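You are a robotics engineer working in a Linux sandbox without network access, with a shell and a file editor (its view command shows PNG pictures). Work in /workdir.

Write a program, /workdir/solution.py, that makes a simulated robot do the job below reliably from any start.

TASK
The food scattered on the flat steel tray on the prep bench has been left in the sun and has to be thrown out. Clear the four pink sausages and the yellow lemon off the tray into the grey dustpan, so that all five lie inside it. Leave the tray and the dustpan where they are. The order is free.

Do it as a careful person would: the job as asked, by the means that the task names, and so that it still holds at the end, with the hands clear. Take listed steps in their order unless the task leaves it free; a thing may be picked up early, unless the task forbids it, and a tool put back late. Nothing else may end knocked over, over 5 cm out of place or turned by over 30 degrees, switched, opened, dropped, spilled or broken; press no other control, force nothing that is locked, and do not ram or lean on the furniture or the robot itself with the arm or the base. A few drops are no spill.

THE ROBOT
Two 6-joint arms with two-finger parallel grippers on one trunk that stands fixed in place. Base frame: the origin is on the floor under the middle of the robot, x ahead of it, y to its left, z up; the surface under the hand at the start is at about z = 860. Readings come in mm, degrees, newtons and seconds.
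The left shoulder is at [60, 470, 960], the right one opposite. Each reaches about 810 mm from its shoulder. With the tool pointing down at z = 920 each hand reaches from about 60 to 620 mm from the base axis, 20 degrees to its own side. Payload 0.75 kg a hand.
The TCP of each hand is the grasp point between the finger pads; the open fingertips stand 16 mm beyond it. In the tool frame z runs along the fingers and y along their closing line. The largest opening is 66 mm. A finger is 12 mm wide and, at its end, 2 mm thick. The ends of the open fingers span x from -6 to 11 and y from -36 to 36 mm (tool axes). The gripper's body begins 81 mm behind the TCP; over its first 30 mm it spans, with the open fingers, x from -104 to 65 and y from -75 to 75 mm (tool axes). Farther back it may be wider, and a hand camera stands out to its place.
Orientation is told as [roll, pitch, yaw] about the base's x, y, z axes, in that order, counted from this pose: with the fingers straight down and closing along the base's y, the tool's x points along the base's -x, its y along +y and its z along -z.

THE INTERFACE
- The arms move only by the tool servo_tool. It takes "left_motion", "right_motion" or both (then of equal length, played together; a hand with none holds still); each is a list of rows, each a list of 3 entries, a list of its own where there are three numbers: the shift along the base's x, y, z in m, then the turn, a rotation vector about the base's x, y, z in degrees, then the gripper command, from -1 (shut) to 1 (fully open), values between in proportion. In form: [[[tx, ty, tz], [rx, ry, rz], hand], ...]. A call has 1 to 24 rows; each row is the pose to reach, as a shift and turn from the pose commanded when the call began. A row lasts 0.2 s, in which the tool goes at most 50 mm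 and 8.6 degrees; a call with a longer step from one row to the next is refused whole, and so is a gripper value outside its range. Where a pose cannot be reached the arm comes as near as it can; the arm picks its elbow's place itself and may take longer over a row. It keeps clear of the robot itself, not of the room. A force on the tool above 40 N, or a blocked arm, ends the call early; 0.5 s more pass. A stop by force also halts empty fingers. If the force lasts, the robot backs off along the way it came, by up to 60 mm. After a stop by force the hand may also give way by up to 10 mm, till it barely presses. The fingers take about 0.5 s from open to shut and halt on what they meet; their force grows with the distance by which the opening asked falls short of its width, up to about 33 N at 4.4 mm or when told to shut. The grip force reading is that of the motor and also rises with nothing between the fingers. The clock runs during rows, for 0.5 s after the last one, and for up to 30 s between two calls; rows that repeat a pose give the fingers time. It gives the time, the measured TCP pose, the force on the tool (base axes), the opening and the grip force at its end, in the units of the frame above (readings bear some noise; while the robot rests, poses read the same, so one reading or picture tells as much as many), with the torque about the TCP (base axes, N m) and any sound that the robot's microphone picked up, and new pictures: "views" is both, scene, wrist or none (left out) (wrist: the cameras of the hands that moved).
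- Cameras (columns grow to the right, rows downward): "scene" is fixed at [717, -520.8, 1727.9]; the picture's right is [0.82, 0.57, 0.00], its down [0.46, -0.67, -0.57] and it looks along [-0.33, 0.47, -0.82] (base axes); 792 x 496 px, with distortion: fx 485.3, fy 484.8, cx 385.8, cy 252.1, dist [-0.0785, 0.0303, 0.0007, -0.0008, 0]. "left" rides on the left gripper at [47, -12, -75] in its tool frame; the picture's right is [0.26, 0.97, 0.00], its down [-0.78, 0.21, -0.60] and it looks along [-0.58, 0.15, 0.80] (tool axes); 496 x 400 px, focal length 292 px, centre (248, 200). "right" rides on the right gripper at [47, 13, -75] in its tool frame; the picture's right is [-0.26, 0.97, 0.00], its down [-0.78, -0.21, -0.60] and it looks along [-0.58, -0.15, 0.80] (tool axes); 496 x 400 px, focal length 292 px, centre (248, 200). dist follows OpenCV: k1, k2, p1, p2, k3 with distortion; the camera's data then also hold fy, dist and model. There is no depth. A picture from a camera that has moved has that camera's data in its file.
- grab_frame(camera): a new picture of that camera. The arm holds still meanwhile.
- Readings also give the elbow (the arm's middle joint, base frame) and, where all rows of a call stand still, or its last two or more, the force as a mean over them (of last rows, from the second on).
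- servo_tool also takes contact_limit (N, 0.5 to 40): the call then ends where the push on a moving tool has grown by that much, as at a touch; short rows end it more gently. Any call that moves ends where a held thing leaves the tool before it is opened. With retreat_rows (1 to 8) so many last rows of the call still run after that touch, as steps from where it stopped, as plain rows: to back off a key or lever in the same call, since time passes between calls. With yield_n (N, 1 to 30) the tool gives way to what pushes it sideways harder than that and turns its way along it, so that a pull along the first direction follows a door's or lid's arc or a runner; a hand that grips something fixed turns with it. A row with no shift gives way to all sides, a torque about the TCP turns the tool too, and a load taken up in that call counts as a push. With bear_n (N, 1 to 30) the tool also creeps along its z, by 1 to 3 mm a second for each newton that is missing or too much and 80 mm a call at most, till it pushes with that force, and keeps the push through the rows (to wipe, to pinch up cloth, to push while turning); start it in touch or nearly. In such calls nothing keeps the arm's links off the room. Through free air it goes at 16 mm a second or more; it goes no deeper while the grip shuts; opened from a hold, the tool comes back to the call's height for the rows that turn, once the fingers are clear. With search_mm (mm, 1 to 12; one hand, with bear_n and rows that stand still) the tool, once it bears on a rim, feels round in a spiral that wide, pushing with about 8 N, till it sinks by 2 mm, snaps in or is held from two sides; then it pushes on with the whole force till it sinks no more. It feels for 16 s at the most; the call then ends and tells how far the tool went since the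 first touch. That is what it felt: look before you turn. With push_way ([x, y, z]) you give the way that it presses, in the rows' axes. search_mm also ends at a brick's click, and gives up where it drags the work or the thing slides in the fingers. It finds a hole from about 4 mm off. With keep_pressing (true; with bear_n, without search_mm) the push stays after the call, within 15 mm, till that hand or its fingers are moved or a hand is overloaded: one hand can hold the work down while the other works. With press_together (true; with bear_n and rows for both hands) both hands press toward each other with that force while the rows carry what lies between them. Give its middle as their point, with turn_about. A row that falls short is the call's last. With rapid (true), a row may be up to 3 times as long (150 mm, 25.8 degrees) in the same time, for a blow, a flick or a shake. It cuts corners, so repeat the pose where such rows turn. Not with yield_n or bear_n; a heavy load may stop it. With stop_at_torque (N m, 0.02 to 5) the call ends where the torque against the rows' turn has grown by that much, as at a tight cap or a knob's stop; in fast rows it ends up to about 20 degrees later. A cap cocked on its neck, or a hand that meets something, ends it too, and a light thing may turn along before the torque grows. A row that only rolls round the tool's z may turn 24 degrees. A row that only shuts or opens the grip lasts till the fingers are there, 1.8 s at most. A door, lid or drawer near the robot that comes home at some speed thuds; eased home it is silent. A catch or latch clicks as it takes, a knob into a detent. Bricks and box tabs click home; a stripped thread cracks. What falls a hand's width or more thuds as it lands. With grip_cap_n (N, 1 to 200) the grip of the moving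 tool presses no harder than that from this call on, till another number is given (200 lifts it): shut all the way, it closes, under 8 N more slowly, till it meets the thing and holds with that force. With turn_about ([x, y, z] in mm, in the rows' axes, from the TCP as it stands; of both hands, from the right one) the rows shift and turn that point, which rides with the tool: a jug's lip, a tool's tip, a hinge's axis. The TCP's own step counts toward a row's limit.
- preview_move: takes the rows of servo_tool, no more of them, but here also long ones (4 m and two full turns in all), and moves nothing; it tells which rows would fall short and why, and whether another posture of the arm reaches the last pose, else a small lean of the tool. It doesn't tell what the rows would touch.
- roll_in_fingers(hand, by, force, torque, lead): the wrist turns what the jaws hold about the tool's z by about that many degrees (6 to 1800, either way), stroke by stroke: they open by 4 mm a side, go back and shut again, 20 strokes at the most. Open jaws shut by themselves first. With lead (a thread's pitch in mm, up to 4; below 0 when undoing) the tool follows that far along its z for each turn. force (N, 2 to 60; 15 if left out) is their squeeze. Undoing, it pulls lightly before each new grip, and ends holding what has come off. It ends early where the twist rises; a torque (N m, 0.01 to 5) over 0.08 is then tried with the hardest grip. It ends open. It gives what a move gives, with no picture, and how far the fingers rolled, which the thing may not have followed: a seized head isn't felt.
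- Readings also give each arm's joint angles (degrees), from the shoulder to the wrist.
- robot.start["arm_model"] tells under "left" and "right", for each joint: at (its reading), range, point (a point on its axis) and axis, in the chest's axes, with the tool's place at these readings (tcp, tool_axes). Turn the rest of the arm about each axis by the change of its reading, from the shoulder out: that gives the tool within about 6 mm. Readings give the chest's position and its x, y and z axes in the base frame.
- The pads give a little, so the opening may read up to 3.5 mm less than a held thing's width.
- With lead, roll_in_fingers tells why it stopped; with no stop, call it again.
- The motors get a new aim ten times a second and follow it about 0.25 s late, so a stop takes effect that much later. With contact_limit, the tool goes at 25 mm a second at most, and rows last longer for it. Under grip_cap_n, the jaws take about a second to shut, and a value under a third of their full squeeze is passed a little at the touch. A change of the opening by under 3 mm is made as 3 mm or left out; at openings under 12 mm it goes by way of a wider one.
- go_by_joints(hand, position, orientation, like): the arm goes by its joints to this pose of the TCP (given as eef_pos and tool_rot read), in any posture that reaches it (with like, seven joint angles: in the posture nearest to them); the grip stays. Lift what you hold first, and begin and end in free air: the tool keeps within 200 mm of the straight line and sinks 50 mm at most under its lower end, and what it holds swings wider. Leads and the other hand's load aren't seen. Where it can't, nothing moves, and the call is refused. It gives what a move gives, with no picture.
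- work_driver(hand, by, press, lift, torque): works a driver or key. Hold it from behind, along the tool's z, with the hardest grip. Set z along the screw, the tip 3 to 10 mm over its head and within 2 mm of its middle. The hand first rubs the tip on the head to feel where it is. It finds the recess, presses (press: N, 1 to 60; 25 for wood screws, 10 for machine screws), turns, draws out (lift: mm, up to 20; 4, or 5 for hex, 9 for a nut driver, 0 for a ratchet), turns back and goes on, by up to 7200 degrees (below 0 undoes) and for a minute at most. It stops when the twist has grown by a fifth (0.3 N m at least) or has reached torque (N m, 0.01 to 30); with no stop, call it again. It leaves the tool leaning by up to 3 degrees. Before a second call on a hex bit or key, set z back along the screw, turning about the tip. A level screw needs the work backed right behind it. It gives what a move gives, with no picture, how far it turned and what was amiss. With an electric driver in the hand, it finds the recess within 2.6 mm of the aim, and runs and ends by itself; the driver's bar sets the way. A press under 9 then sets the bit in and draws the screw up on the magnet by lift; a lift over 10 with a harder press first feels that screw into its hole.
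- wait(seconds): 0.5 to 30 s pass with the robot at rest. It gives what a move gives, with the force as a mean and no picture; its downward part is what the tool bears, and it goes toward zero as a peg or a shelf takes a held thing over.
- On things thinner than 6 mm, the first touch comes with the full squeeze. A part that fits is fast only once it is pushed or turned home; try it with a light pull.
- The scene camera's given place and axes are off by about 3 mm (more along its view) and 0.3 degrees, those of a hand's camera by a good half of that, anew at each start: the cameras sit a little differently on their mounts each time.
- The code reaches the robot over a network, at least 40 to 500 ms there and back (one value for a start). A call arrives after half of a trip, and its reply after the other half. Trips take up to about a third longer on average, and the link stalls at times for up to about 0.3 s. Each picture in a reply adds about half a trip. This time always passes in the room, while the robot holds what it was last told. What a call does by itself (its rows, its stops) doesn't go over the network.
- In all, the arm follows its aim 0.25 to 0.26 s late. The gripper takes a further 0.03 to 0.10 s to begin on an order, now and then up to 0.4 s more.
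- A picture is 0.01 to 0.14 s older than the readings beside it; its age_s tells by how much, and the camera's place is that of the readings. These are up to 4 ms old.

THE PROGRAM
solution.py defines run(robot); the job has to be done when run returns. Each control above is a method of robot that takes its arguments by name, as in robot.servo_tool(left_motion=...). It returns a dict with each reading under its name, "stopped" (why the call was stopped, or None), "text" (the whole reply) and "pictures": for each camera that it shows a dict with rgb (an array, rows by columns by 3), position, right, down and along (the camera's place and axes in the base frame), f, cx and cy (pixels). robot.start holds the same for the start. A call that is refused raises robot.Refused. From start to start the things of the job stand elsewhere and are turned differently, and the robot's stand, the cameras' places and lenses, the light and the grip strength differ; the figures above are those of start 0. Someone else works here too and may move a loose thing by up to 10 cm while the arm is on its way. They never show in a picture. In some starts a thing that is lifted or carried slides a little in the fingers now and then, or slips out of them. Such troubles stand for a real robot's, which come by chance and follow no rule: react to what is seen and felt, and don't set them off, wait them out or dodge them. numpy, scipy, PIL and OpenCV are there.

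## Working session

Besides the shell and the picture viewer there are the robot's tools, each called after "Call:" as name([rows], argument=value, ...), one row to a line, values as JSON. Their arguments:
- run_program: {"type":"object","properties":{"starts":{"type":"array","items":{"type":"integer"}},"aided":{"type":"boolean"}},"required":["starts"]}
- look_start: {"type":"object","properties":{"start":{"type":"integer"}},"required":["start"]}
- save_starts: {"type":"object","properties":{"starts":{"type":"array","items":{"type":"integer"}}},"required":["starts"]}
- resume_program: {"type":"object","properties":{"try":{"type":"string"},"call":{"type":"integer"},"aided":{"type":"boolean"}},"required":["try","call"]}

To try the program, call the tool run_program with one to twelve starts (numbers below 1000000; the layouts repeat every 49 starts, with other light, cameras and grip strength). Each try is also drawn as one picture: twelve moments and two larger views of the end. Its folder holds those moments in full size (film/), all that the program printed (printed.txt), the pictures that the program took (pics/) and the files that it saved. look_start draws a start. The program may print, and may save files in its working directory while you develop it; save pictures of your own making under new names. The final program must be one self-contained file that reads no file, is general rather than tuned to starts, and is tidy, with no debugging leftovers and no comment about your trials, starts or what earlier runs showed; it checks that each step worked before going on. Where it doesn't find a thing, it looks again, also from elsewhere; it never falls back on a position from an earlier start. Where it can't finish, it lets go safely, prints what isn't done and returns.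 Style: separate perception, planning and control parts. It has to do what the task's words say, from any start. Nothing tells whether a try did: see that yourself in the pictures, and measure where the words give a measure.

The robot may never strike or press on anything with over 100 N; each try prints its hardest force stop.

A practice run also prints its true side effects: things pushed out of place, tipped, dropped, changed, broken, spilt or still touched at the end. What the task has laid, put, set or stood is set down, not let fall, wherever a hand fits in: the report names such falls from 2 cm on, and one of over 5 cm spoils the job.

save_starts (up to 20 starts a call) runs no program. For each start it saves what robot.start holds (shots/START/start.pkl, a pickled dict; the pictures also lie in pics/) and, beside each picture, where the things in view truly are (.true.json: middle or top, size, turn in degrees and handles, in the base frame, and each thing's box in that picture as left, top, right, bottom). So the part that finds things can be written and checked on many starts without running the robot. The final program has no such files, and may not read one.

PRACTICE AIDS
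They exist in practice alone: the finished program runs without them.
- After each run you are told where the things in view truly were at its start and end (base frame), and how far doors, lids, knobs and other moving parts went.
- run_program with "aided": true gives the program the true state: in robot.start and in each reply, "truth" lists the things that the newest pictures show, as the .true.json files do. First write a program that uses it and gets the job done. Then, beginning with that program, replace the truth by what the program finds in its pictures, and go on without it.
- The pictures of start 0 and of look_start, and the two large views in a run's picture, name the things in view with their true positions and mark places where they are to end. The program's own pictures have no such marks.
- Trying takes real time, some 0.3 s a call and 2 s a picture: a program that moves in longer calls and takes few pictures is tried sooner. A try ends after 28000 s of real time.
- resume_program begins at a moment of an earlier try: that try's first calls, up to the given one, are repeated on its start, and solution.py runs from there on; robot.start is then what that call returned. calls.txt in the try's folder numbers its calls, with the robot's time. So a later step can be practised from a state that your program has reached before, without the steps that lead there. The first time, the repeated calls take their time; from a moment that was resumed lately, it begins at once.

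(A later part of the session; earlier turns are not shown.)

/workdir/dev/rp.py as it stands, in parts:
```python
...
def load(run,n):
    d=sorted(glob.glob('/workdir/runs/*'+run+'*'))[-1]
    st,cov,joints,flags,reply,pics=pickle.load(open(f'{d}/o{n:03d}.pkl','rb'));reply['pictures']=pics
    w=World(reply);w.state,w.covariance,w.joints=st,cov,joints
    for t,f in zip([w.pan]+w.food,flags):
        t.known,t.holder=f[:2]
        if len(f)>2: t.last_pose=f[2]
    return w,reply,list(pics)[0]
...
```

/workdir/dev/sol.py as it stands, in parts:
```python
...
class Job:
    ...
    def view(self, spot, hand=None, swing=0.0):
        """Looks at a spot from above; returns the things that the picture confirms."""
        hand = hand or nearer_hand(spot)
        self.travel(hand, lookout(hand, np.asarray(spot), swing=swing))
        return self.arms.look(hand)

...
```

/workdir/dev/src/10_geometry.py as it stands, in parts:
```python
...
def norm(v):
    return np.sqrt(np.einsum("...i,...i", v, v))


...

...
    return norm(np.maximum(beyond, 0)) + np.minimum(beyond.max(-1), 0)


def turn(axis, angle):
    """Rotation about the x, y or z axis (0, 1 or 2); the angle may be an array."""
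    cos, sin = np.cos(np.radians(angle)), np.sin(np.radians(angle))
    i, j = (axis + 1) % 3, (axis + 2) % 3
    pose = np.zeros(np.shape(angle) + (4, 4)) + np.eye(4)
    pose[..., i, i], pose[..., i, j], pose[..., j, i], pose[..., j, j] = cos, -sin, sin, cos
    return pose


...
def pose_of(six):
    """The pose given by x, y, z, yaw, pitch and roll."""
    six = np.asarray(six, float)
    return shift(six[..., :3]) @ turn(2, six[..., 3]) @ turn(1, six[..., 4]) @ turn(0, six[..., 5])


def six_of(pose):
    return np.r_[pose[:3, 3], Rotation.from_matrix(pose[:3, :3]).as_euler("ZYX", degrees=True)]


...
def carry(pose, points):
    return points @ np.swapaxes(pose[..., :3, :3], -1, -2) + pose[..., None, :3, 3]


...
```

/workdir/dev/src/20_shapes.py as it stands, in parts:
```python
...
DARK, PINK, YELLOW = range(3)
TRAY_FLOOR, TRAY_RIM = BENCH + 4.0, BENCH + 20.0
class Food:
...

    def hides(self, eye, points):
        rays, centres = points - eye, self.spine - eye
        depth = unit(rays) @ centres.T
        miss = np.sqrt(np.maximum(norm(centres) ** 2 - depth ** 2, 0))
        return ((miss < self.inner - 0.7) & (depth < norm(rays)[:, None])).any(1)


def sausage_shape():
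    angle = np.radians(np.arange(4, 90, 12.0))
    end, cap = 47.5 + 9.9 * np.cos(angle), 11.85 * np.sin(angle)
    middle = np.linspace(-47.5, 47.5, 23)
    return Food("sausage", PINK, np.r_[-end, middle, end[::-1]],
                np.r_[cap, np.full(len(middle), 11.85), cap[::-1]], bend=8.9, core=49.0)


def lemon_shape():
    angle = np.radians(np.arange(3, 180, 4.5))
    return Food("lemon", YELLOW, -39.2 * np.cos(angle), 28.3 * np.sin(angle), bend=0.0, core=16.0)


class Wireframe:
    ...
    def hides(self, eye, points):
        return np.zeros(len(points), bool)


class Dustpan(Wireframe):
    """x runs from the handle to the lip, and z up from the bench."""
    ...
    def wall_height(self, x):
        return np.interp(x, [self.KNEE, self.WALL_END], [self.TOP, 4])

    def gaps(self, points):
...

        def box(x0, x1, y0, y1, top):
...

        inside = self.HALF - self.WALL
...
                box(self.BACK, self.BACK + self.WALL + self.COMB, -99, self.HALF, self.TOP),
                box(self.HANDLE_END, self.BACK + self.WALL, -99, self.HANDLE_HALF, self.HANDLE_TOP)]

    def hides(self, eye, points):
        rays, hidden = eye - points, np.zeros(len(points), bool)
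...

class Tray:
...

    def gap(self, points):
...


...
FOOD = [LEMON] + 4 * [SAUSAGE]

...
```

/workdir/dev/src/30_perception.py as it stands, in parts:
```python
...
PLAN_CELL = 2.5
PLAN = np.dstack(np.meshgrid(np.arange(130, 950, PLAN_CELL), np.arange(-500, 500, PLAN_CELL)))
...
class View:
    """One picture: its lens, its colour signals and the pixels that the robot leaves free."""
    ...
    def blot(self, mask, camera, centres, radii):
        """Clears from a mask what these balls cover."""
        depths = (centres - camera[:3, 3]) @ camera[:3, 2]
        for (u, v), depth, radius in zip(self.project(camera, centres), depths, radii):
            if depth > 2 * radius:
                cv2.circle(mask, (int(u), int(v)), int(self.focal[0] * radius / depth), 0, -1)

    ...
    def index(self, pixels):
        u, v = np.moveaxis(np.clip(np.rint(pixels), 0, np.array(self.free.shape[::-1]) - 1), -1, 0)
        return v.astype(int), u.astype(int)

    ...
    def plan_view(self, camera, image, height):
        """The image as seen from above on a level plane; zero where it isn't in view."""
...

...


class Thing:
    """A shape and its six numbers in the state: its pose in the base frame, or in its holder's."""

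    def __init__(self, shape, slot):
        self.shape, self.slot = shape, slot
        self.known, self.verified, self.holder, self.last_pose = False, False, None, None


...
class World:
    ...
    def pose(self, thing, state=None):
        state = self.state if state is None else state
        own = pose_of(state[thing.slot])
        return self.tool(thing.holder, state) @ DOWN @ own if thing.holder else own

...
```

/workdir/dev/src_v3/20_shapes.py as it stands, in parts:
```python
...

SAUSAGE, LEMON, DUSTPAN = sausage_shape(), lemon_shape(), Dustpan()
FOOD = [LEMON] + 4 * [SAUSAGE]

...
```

View /workdir/dev/m0.png

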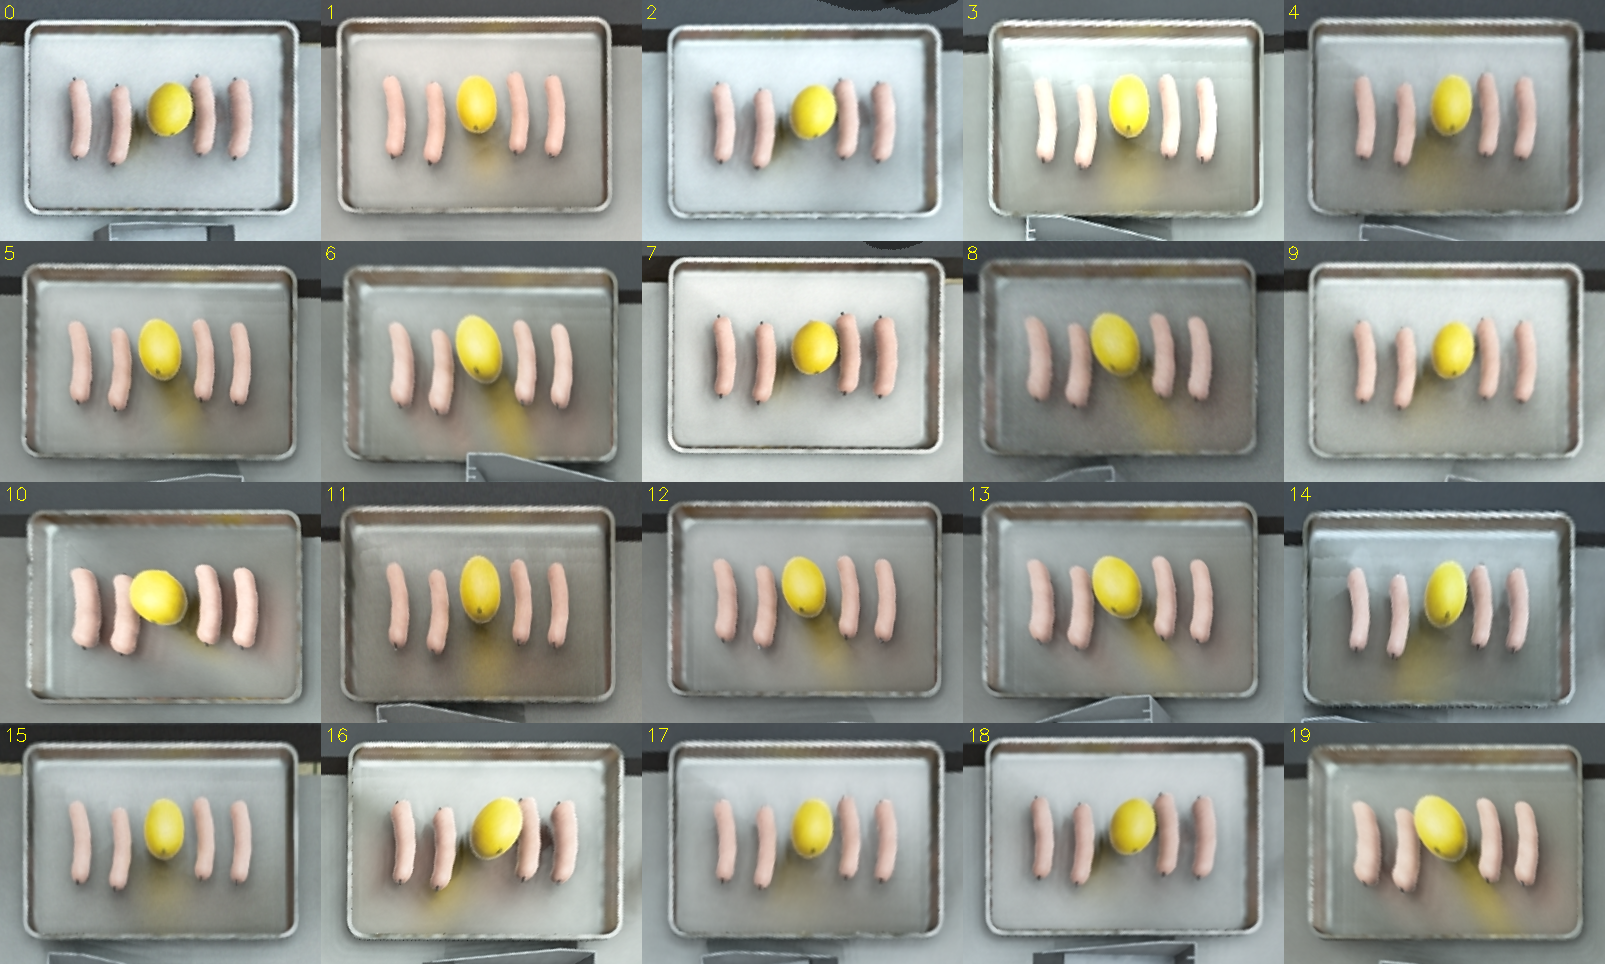

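```bash
cd /workdir/dev; grep -h "grip_cap" ../runs/0{15,16,18,19,20,21,22,23}_*/trace.txt | awk '{print int($(NF-1)*2)/2}' | sort -n | uniq -c | paste -sd' '
python - <<'EOF'
p='src/20_shapes.py'; s=open(p).read()
s=s.replace('''SAUSAGE, LEMON, DUSTPAN = sausage_shape(), lemon_shape(), Dustpan()
''','''class Tray:
    """The rim's top, a rectangle in the plane z = 0, widened by the doubt about its place."""
    HALF, SPREAD = np.array([197.0, 137.0]), 7.0
    CORNERS = np.array([[1, 1, 0], [-1, 1, 0], [-1, -1, 0], [1, -1, 0]]) * [*HALF, 0]

    def gap(self, points):
        beside = np.abs(box_distance(np.abs(points[..., :2]) - self.HALF)) - self.SPREAD
        return box_distance(np.stack([beside, points[..., 2]], -1))


SAUSAGE, LEMON, DUSTPAN, TRAY = sausage_shape(), lemon_shape(), Dustpan(), Tray()
''')
old=s[s.index('        def box(x0, x1, y0, y1, top):'):s.index('    def hides(self, eye, points):\n        rays, hidden')]
new='''        def box(x0, x1, y0, y1, top):
            beyond = [np.maximum(x0 - x, x - x1), np.maximum(y0 - y, y - y1), z - top]
            return box_distance(np.stack(beyond, -1))

        inside = self.HALF - self.WALL
        return [box(self.BACK, self.WALL_END, inside, self.HALF, self.wall_height(x)),
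                box(self.BACK, self.BACK + self.WALL + self.COMB, -99, self.HALF, self.TOP),
                box(self.HANDLE_END, self.BACK + self.WALL, -99, self.HANDLE_HALF, self.HANDLE_TOP)]

'''
s=s.replace(old,new); open(p,'w').write(s)

p='src/10_geometry.py'; s=open(p).read()
s=s.replace('''def turn(axis, angle):''','''def box_distance(beyond):
    """Signed distance from a box, given how far a point is beyond its faces along each axis."""
    return norm(np.maximum(beyond, 0)) + np.minimum(beyond.max(-1), 0)


def turn(axis, angle):''')
open(p,'w').write(s)

p='src/30_perception.py'; s=open(p).read()
s=s.replace('''class Thing:
''','''def best_rim(view, camera):
    """How well the tray's rim, a thin bright line, shows at its likeliest pose, and that pose."""
    lines = cv2.morphologyEx(view.signals[DARK], cv2.MORPH_BLACKHAT, np.ones((5, 5)))
    plan, found = view.plan_view(camera, np.minimum(lines / 0.3, 1), TRAY_RIM - 1), []
    for yaw in range(180):
        corners = 100 + carry(turn(2, yaw), TRAY.CORNERS)[:, :2] / PLAN_CELL
        rim = cv2.polylines(np.zeros((201, 201)), [np.int32(16 * corners)], True, 1, shift=4)
        scores = cv2.filter2D(plan, -1, rim / rim.sum(), borderType=cv2.BORDER_CONSTANT)
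        found.append((scores.max(), *PLAN.reshape(-1, 2)[scores.argmax()], yaw))
    score, x, y, yaw = max(found)
    return score, pose_of([x, y, TRAY_RIM, yaw, 0, 0])


class Thing:
''')
open(p,'w').write(s)
EOF
./build.sh; cat > tr1.py <<'EOF'
import os;os.environ['OMP_NUM_THREADS']='1'
from sol import *; import pickle,json,glob,time
np.set_printoptions(precision=1,suppress=True,linewidth=200)
def show(n,v,cam,c,yaw):
    t=time.time();s,P=best_rim(v,cam);six=six_of(P)
    v.blot(v.free,cam,np.array([[c[0],c[1],870.]]),[230]);s2,_=best_rim(v,cam)
    return f'{n}:{s:.2f}/{s2:.2f}({six[0]-c[0]:.0f},{six[1]-c[1]:.0f},{(six[3]-yaw+90)%180-90:.0f})',time.time()-t
out=[]
for k in range(30):
    r=pickle.load(open(f'/workdir/shots/{k}/start.pkl','rb'));v=View(r,'scene')
    t=json.load(open(glob.glob(f'/workdir/shots/{k}/pics/*scene*.true.json')[0]));t=t if isinstance(t,list) else list(t.values())[-1]
    x=[x for x in t if 'tray' in x['name']][0];o,dt=show(k,v,v.given,x['centre'],x['yaw']);out.append(o)
print(*out,dt);out=[]
for d in sorted(glob.glob('/workdir/runs/023*')):
  for f in sorted(glob.glob(d+'/o*.pkl'))[:60]:
    st,cov,joints,flags,r,pics=pickle.load(open(f,'rb'));r['pictures']=pics
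    x=[x for x in r.get('truth') or [] if 'tray' in x['name']]
    if 'scene' in pics and x: v=View(r,'scene');out.append(show(d[-3:]+'.'+f[-7:-4],v,v.given,x[0]['centre'],x[0]['yaw'])[0])
print(*out)
EOF
python tr1.py
```

```text
      1 20.5       1 21.5      12 22      33 22.5      80 23      78 23.5      11 24       1 29       1 31       1 51.5       6 52      14 52.5       3 53       1 54       9 54.5      11 55
0:0.51/0.23(-2,-2,0) 1:0.50/0.25(-10,-15,0) 2:0.62/0.22(2,0,0) 3:0.48/0.23(-2,-2,0) 4:0.51/0.22(-8,8,0) 5:0.51/0.25(0,-8,-1) 6:0.55/0.26(2,-5,0) 7:0.47/0.22(-12,0,0) 8:0.51/0.31(-8,-12,0) 9:0.53/0.23(0,0,0) 10:0.46/0.31(8,32,0) 11:0.53/0.21(2,-10,0) 12:0.51/0.26(-5,0,0) 13:0.48/0.27(-8,0,0) 14:0.60/0.20(10,-8,0) 15:0.52/0.22(-2,-5,0) 16:0.48/0.17(-8,12,0) 17:0.49/0.19(-8,12,0) 18:0.48/0.21(-15,8,0) 19:0.50/0.28(-2,2,0) 20:0.50/0.30(0,-5,0) 21:0.59/0.18(5,8,0) 22:0.49/0.21(-8,12,0) 23:0.55/0.30(8,2,0) 24:0.54/0.21(-2,0,0) 25:0.51/0.23(0,2,0) 26:0.55/0.24(-8,-5,0) 27:0.59/0.23(5,-10,0) 28:0.35/0.33(5,8,0) 29:0.50/0.22(0,15,0) 1.9700508117675781
100.001:0.48/0.24(-18,-12,0) 100.008:0.48/0.24(-18,-12,0) 100.023:0.44/0.24(-18,2,1) 100.035:0.44/0.24(-18,2,0) 100.050:0.40/0.25(-18,4,0) 102.001:0.69/0.22(8,2,0) 102.008:0.65/0.23(8,2,0) 102.028:0.48/0.23(6,-2,0) 102.040:0.52/0.22(6,-0,0) 102.052:0.42/0.22(6,-0,0) 104.001:0.44/0.32(-10,10,-1) 104.008:0.43/0.32(-10,-5,-1) 104.030:0.32/0.32(398,-247,-89) 104.043:0.32/0.32(398,-247,-89) 104.055:0.32/0.32(398,-247,-89) 107.001:0.48/0.31(-2,-8,0) 107.008:0.49/0.30(0,-8,0) 107.019:0.31/0.30(164,-171,-43) 107.021:0.30/0.30(388,-140,-64) 107.023:0.30/0.30(389,-141,-64) 107.025:0.31/0.31(390,-141,-65) 107.027:0.30/0.30(394,-416,-65) 107.029:0.30/0.30(391,-141,-65) 107.031:0.30/0.30(392,-142,-65) 107.033:0.31/0.31(392,-142,-65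) 107.038:0.47/0.30(-2,5,0) t98.001:0.47/0.22(-10,12,0) t98.008:0.52/0.22(-8,2,0) t98.025:0.51/0.19(-10,2,0) t98.037:0.51/0.21(-10,2,0) t98.048:0.31/0.25(-8,2,1)
```

```bash
cd /workdir/dev; ls; ls src; wc -l src/*.py; cat build.sh
```

```text
a.pk
a.pkl
a.txt
an1.py
an2.py
an3.py
an4.py
an5.py
b.pk
b.pkl
b.txt
ba.pkl
ba.py
base.py
bl.py
build.sh
col.py
dbg.py
e1.py
e2.py
e3.py
e4.py
ends.py
eng0.py
fing.py
fs.py
hb.py
kin.py
m0.png
m1.png
mix.py
mv.py
o1.txt
o2.txt
ortho.py
ph.py
pk.py
pk2.py
plan0.py
rp.py
seq.py
sh.py
shapes0.py
sol.py
sol_old.py
src
src_v1
src_v2
src_v3
summ.py
t1.py
t10.py
t11.py
t12.py
t13.py
t2.py
t3.py
t4.py
t5.py
t6.py
t7.py
t8.py
t9.py
tr0.py
tr1.py
trace.py
util.py
x1.py
x2.py
x3.py
x4.py
x5.py
x6.py
x7.py
x8.py
x9.py
10_geometry.py
20_shapes.py
30_perception.py
40_planning.py
50_control.py
60_job.py
  134 src/10_geometry.py
  174 src/20_shapes.py
  527 src/30_perception.py
  372 src/40_planning.py
  107 src/50_control.py
  276 src/60_job.py
 1590 total
#!/bin/bash
cd /workdir/dev; cat src/*.py > sol.py; cp sol.py ../solution.py
for f in "$@"; do cat $f >> ../solution.py; done
```

```bash
cd /workdir/dev; cat src/10_*.py src/20_*.py
```

```text
"""Clears four sausages and a lemon off a tray into a dustpan.

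Lengths are in mm, angles in degrees, and poses are 4 x 4 matrices in the base frame.
The parts: geometry, shapes, perception, planning, control and the job itself.
"""
from collections import Counter, namedtuple
from itertools import product

import cv2
import numpy as np
from scipy.ndimage import map_coordinates
from scipy.spatial.transform import Rotation

# ================================================================ geometry

BENCH = 860.0
HANDS = ("left", "right")
SIDE = {"left": 1, "right": -1}
OTHER = {"left": "right", "right": "left"}
UPPER_ARM, FOREARM, WRIST_TO_TCP = np.hypot(300.0, 60.0), 300.0, 200.0
OPEN = 66.0
X, Y, Z = np.eye(3)
DOWN = np.diag([-1.0, 1.0, -1.0, 1.0])


def norm(v):
    return np.sqrt(np.einsum("...i,...i", v, v))


def unit(v):
    return v / np.maximum(norm(v), 1e-9)[..., None]


def ramp(value, zero, one):
    return np.clip((value - zero) / (one - zero), 0, 1)


def box_distance(beyond):
    """Signed distance from a box, given how far a point is beyond its faces along each axis."""
    return norm(np.maximum(beyond, 0)) + np.minimum(beyond.max(-1), 0)


def turn(axis, angle):
    """Rotation about the x, y or z axis (0, 1 or 2); the angle may be an array."""
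    cos, sin = np.cos(np.radians(angle)), np.sin(np.radians(angle))
    i, j = (axis + 1) % 3, (axis + 2) % 3
    pose = np.zeros(np.shape(angle) + (4, 4)) + np.eye(4)
    pose[..., i, i], pose[..., i, j], pose[..., j, i], pose[..., j, j] = cos, -sin, sin, cos
    return pose


def shift(vector):
    pose = np.zeros(np.shape(vector)[:-1] + (4, 4)) + np.eye(4)
    pose[..., :3, 3] = vector
    return pose


def pose_of(six):
    """The pose given by x, y, z, yaw, pitch and roll."""
    six = np.asarray(six, float)
    return shift(six[..., :3]) @ turn(2, six[..., 3]) @ turn(1, six[..., 4]) @ turn(0, six[..., 5])


def six_of(pose):
    return np.r_[pose[:3, 3], Rotation.from_matrix(pose[:3, :3]).as_euler("ZYX", degrees=True)]


def tool_pose(position, heading=0.0, pitch=0.0):
    """Fingers down, then pitched outward towards the heading."""
    return pose_of([*position, heading, -pitch, 0.0]) @ DOWN


def inverse(pose):
    return np.linalg.inv(pose)


def carry(pose, points):
    return points @ np.swapaxes(pose[..., :3, :3], -1, -2) + pose[..., None, :3, 3]


def difference(start, end):
    """Shift and rotation vector, along the base's axes, that lead from start to end."""
    spin = Rotation.from_matrix(end[:3, :3] @ start[:3, :3].T).as_rotvec(degrees=True)
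    return np.r_[end[:3, 3] - start[:3, 3], spin]


def displaced(pose, change):
    moved = shift(pose[:3, 3] + change[:3])
    moved[:3, :3] = Rotation.from_rotvec(change[3:], degrees=True).as_matrix() @ pose[:3, :3]
    return moved


def between(start, end, longest, widest):
    """Even steps from start to end, none longer or turning wider than given."""
    change = difference(start, end)
    count = int(max(norm(change[:3]) / longest, norm(change[3:]) / widest)) + 1
    return [displaced(start, change * (step + 1) / count) for step in range(count)]


def shoulder_at(side):
    return np.multiply.outer(side, 470 * Y) + [60, 0, 960]


def forward(hand, joints):
    """The tool's pose at these six joint angles."""
    waist, shoulder, elbow, twist, bend, roll = joints
    return (shift(shoulder_at(SIDE[hand])) @ turn(2, waist) @ turn(1, shoulder) @ shift(UPPER_ARM * Z)
            @ turn(1, elbow - 90) @ shift(FOREARM * X) @ turn(0, twist) @ turn(1, bend)
            @ turn(0, roll) @ shift(WRIST_TO_TCP * X) @ turn(1, 90))


def wrist_offset(side, tool):
    return tool[..., :3, 3] - WRIST_TO_TCP * tool[..., :3, 2] - shoulder_at(side)


def joints_of(hand, tool):
    """The joint angles, elbow up, that give this pose of the tool."""
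    x, y, z = np.moveaxis(wrist_offset(SIDE[hand], tool), -1, 0)
    cosine = (x * x + y * y + z * z - UPPER_ARM ** 2 - FOREARM ** 2) / (2 * UPPER_ARM * FOREARM)
    elbow = np.arccos(np.clip(cosine, -1, 1))
    rise = np.arctan2(FOREARM * np.sin(elbow), UPPER_ARM + FOREARM * np.cos(elbow))
    arm = np.degrees([np.arctan2(y, x), np.arctan2(np.hypot(x, y), z) - rise, elbow])
    m = turn(1, 90 - arm[1] - arm[2]) @ turn(2, -arm[0]) @ tool @ turn(1, -90)
    wrist = np.degrees([np.arctan2(m[..., 1, 0], -m[..., 2, 0]),
                        np.arccos(np.clip(m[..., 0, 0], -1, 1)),
                        np.arctan2(m[..., 0, 1], m[..., 0, 2])])
    return np.moveaxis(np.concatenate([arm, wrist]), 0, -1)


def read_pose(reply, hand):
    roll, pitch, yaw = reply[hand + "_tool_rot"]
    return pose_of([*reply[hand + "_eef_pos"], yaw, pitch, roll]) @ DOWN


# ================================================================ shapes

DARK, PINK, YELLOW = range(3)
TRAY_FLOOR, TRAY_RIM = BENCH + 4.0, BENCH + 20.0


class Food:
    """A body of round sections along its x axis, which may be bent sideways."""

    def __init__(self, name, signal, x, radii, bend, core):
        self.name, self.signal, self.bend = name, signal, bend
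        self.radius, self.length = radii.max(), np.abs(x).max()
        self.spine = self.centre_line(x)
        self.core = self.centre_line(np.linspace(-core, core, 7))
        tangent = unit(np.gradient(self.spine, axis=0))
        run, rise = unit(np.c_[np.gradient(x), np.gradient(radii)]).T
        self.inner = np.minimum(radii * run, np.minimum(x - x[0], x[-1] - x))
        angles = np.radians(np.arange(0, 361, 10))[:, None, None]
        radial = np.cos(angles) * np.cross(Z, tangent) + np.sin(angles) * Z
        self.mesh = np.dstack([self.spine + radii[:, None] * radial,
                               run[:, None] * radial - rise[:, None] * tangent])

    def centre_line(self, x):
        x = np.asarray(x, float)
        return np.stack([x, self.bend * (0.4 - (x / self.length) ** 2), 0 * x], -1)

    def gap(self, points):
        """Distance of points, given in the body's frame, from its surface."""
        end = self.core[-1, 0]
        return norm(points - self.centre_line(np.clip(points[..., 0], -end, end))) - self.radius

    def outline(self, eye):
        """Points of the silhouette seen from the eye, and their outward normals."""
        facing, found = ((eye - self.mesh[..., :3]) * self.mesh[..., 3:]).sum(-1), []
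        for one, two in ((np.s_[:-1], np.s_[1:]), (np.s_[:, :-1], np.s_[:, 1:])):
            turns = facing[one] * facing[two] < 0
            part = (facing[one][turns] / (facing[one] - facing[two])[turns])[:, None]
            found.append(self.mesh[one][turns] * (1 - part) + self.mesh[two][turns] * part)
        return np.hsplit(np.vstack(found), 2)

    def hides(self, eye, points):
        rays, centres = points - eye, self.spine - eye
        depth = unit(rays) @ centres.T
        miss = np.sqrt(np.maximum(norm(centres) ** 2 - depth ** 2, 0))
        return ((miss < self.inner - 0.7) & (depth < norm(rays)[:, None])).any(1)


def sausage_shape():
    angle = np.radians(np.arange(4, 90, 12.0))
    end, cap = 47.5 + 9.9 * np.cos(angle), 11.85 * np.sin(angle)
    middle = np.linspace(-47.5, 47.5, 23)
    return Food("sausage", PINK, np.r_[-end, middle, end[::-1]],
                np.r_[cap, np.full(len(middle), 11.85), cap[::-1]], bend=8.9, core=49.0)


def lemon_shape():
    angle = np.radians(np.arange(3, 180, 4.5))
    return Food("lemon", YELLOW, -39.2 * np.cos(angle), 28.3 * np.sin(angle), bend=0.0, core=16.0)


class Wireframe:
    """Straight edges, each bounding a dark face: (start, end, way out of it, normal, count)."""
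    signal = DARK

    def __init__(self, edges):
        samples = [(point, unit(np.subtract(end, start)), out, face)
                   for start, end, out, face, count in edges
                   for point in np.linspace(start, end, count + 2)[1:-1]]
        self.points, self.tangent, self.out, self.face = map(np.array, zip(*samples))

    def outline(self, eye):
        sight = unit(eye - self.points)
        normals = unit(np.cross(self.tangent, sight))
        normals *= np.sign((normals * self.out).sum(-1))[:, None]
        facing = (sight * self.face).sum(-1) > 0.05
        return self.points[facing], normals[facing]

    def hides(self, eye, points):
        return np.zeros(len(points), bool)


class Dustpan(Wireframe):
    """x runs from the handle to the lip, and z up from the bench."""
    name = "dustpan"
    BACK, KNEE, LIP, WALL_END, FRONT = -45.5, 6.0, 126.0, 159.0, 171.4
    HALF, WALL, FLOOR, TOP = 122.7, 5.0, 5.0, 48.0
    HANDLE_END, HANDLE_HALF, HANDLE_TOP, COMB = -172.0, 12.0, 64.0, 12.0
    LIP_MIDDLE = (LIP + FRONT) / 2 * X

    def __init__(self):
        inside = self.HALF - self.WALL
        edges = [((x, -half, z), (x, half, z), out, face, 24) for x, half, z, out, face in (
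            (self.FRONT, 120, 0.5, X, Z), (self.LIP, inside, self.FLOOR, -X, Z),
            (self.BACK + self.WALL, inside, self.FLOOR, -Z, X),
            (self.BACK + self.WALL, inside, self.TOP, Z, X),
            (self.BACK, self.HALF, 0, -Z, -X), (self.BACK, self.HALF, self.TOP, Z, -X))]
        for side in (-1, 1):
            y = side * self.HALF
            edges += [((self.WALL_END - 8, y, 1), (self.FRONT, y, 1), side * Y, Z, 6),
                      ((self.BACK, y, 0), (self.BACK, y, self.TOP), side * Y, -X - side * Y, 8)]
            for y, face, foot, end in ((side * inside, -side * Y, self.FLOOR, self.LIP),
                                       (side * self.HALF, side * Y, 0, self.WALL_END)):
                knee = (self.KNEE, y, self.TOP)
                edges += [((self.BACK, y, foot), (end, y, foot), -Z, face, 16),
                          ((self.BACK, y, self.TOP), knee, Z, face, 6),
                          (knee, (self.WALL_END, y, 4), Z, face, 16)]
        super().__init__(edges)

    def wall_height(self, x):
        return np.interp(x, [self.KNEE, self.WALL_END], [self.TOP, 4])

    def gaps(self, points):
        """Signed distances of points from the side walls, the back wall and the handle."""
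        x, y, z = points[..., 0], np.abs(points[..., 1]), points[..., 2]

        def box(x0, x1, y0, y1, top):
            beyond = [np.maximum(x0 - x, x - x1), np.maximum(y0 - y, y - y1), z - top]
            return box_distance(np.stack(beyond, -1))

        inside = self.HALF - self.WALL
        return [box(self.BACK, self.WALL_END, inside, self.HALF, self.wall_height(x)),
                box(self.BACK, self.BACK + self.WALL + self.COMB, -99, self.HALF, self.TOP),
                box(self.HANDLE_END, self.BACK + self.WALL, -99, self.HANDLE_HALF, self.HANDLE_TOP)]

    def hides(self, eye, points):
        rays, hidden = eye - points, np.zeros(len(points), bool)
        side = self.HALF - self.WALL / 2
        for axis, wall in ((0, self.BACK + self.WALL / 2), (1, side), (1, -side)):
            gap = wall - points[:, axis]
            part = gap / np.where(np.abs(rays[:, axis]) < 1e-6, 1e-6, rays[:, axis])
            x, y, z = (points + part[:, None] * rays).T
            hidden |= ((part > 0) & (part < 1) & (np.abs(gap) > self.WALL) & (x > self.BACK - 1)
                       & (x < self.WALL_END) & (np.abs(y) < self.HALF + 1)
                       & (z < self.wall_height(x) + 1))
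        return hidden


class Tray:
    """The rim's top, a rectangle in the plane z = 0, widened by the doubt about its place."""
    HALF, SPREAD = np.array([197.0, 137.0]), 7.0
    CORNERS = np.array([[1, 1, 0], [-1, 1, 0], [-1, -1, 0], [1, -1, 0]]) * [*HALF, 0]

    def gap(self, points):
        beside = np.abs(box_distance(np.abs(points[..., :2]) - self.HALF)) - self.SPREAD
        return box_distance(np.stack([beside, points[..., 2]], -1))


SAUSAGE, LEMON, DUSTPAN, TRAY = sausage_shape(), lemon_shape(), Dustpan(), Tray()
FOOD = [LEMON] + 4 * [SAUSAGE]

# Where the axis of a held thing lies in the tool frame.
GRIP_POINT = {SAUSAGE: np.array([4.0, 0.0, 9.5]), LEMON: np.array([4.0, 0.0, 4.0])}

# One finger in the tool frame, with y counted outward from its pad.
BLADE = np.array([[8.2, 1.8, 16.9], [15.5, 12.9, -15], [-1, -0.1, 15.8], [-16.6, 4.2, -25],
                  [8.2, -0.1, 15.8], [22, 23, -44], [-28, 7, -55], [24, 0, -55]])
KNUCKLE = np.array([[27, 5, -45], [27, 30, -45], [31, 5, -55], [31, 30, -55],
                    [-28, 7, -55], [0, 45, -55], [24, 0, -64]])


def on_fingers(points, width):
    """These points of one finger, on both fingers at this opening."""
    outward = points + np.multiply.outer(width / 2, Y)[..., None, :]
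    return np.stack([outward, outward * [1, -1, 1]], -3)


def finger_edges(width):
    edges = []
    for side, (tip, back, low_tip, low_back, pad, *_) in zip((1, -1), on_fingers(BLADE, width)):
        edges += [(tip, back, X, -Z, 10), (low_tip, low_back, -X - side * Y, -Z, 10),
                  (pad, low_tip, Z - side * Y, -Z, 4)]
    return Wireframe(edges)
```

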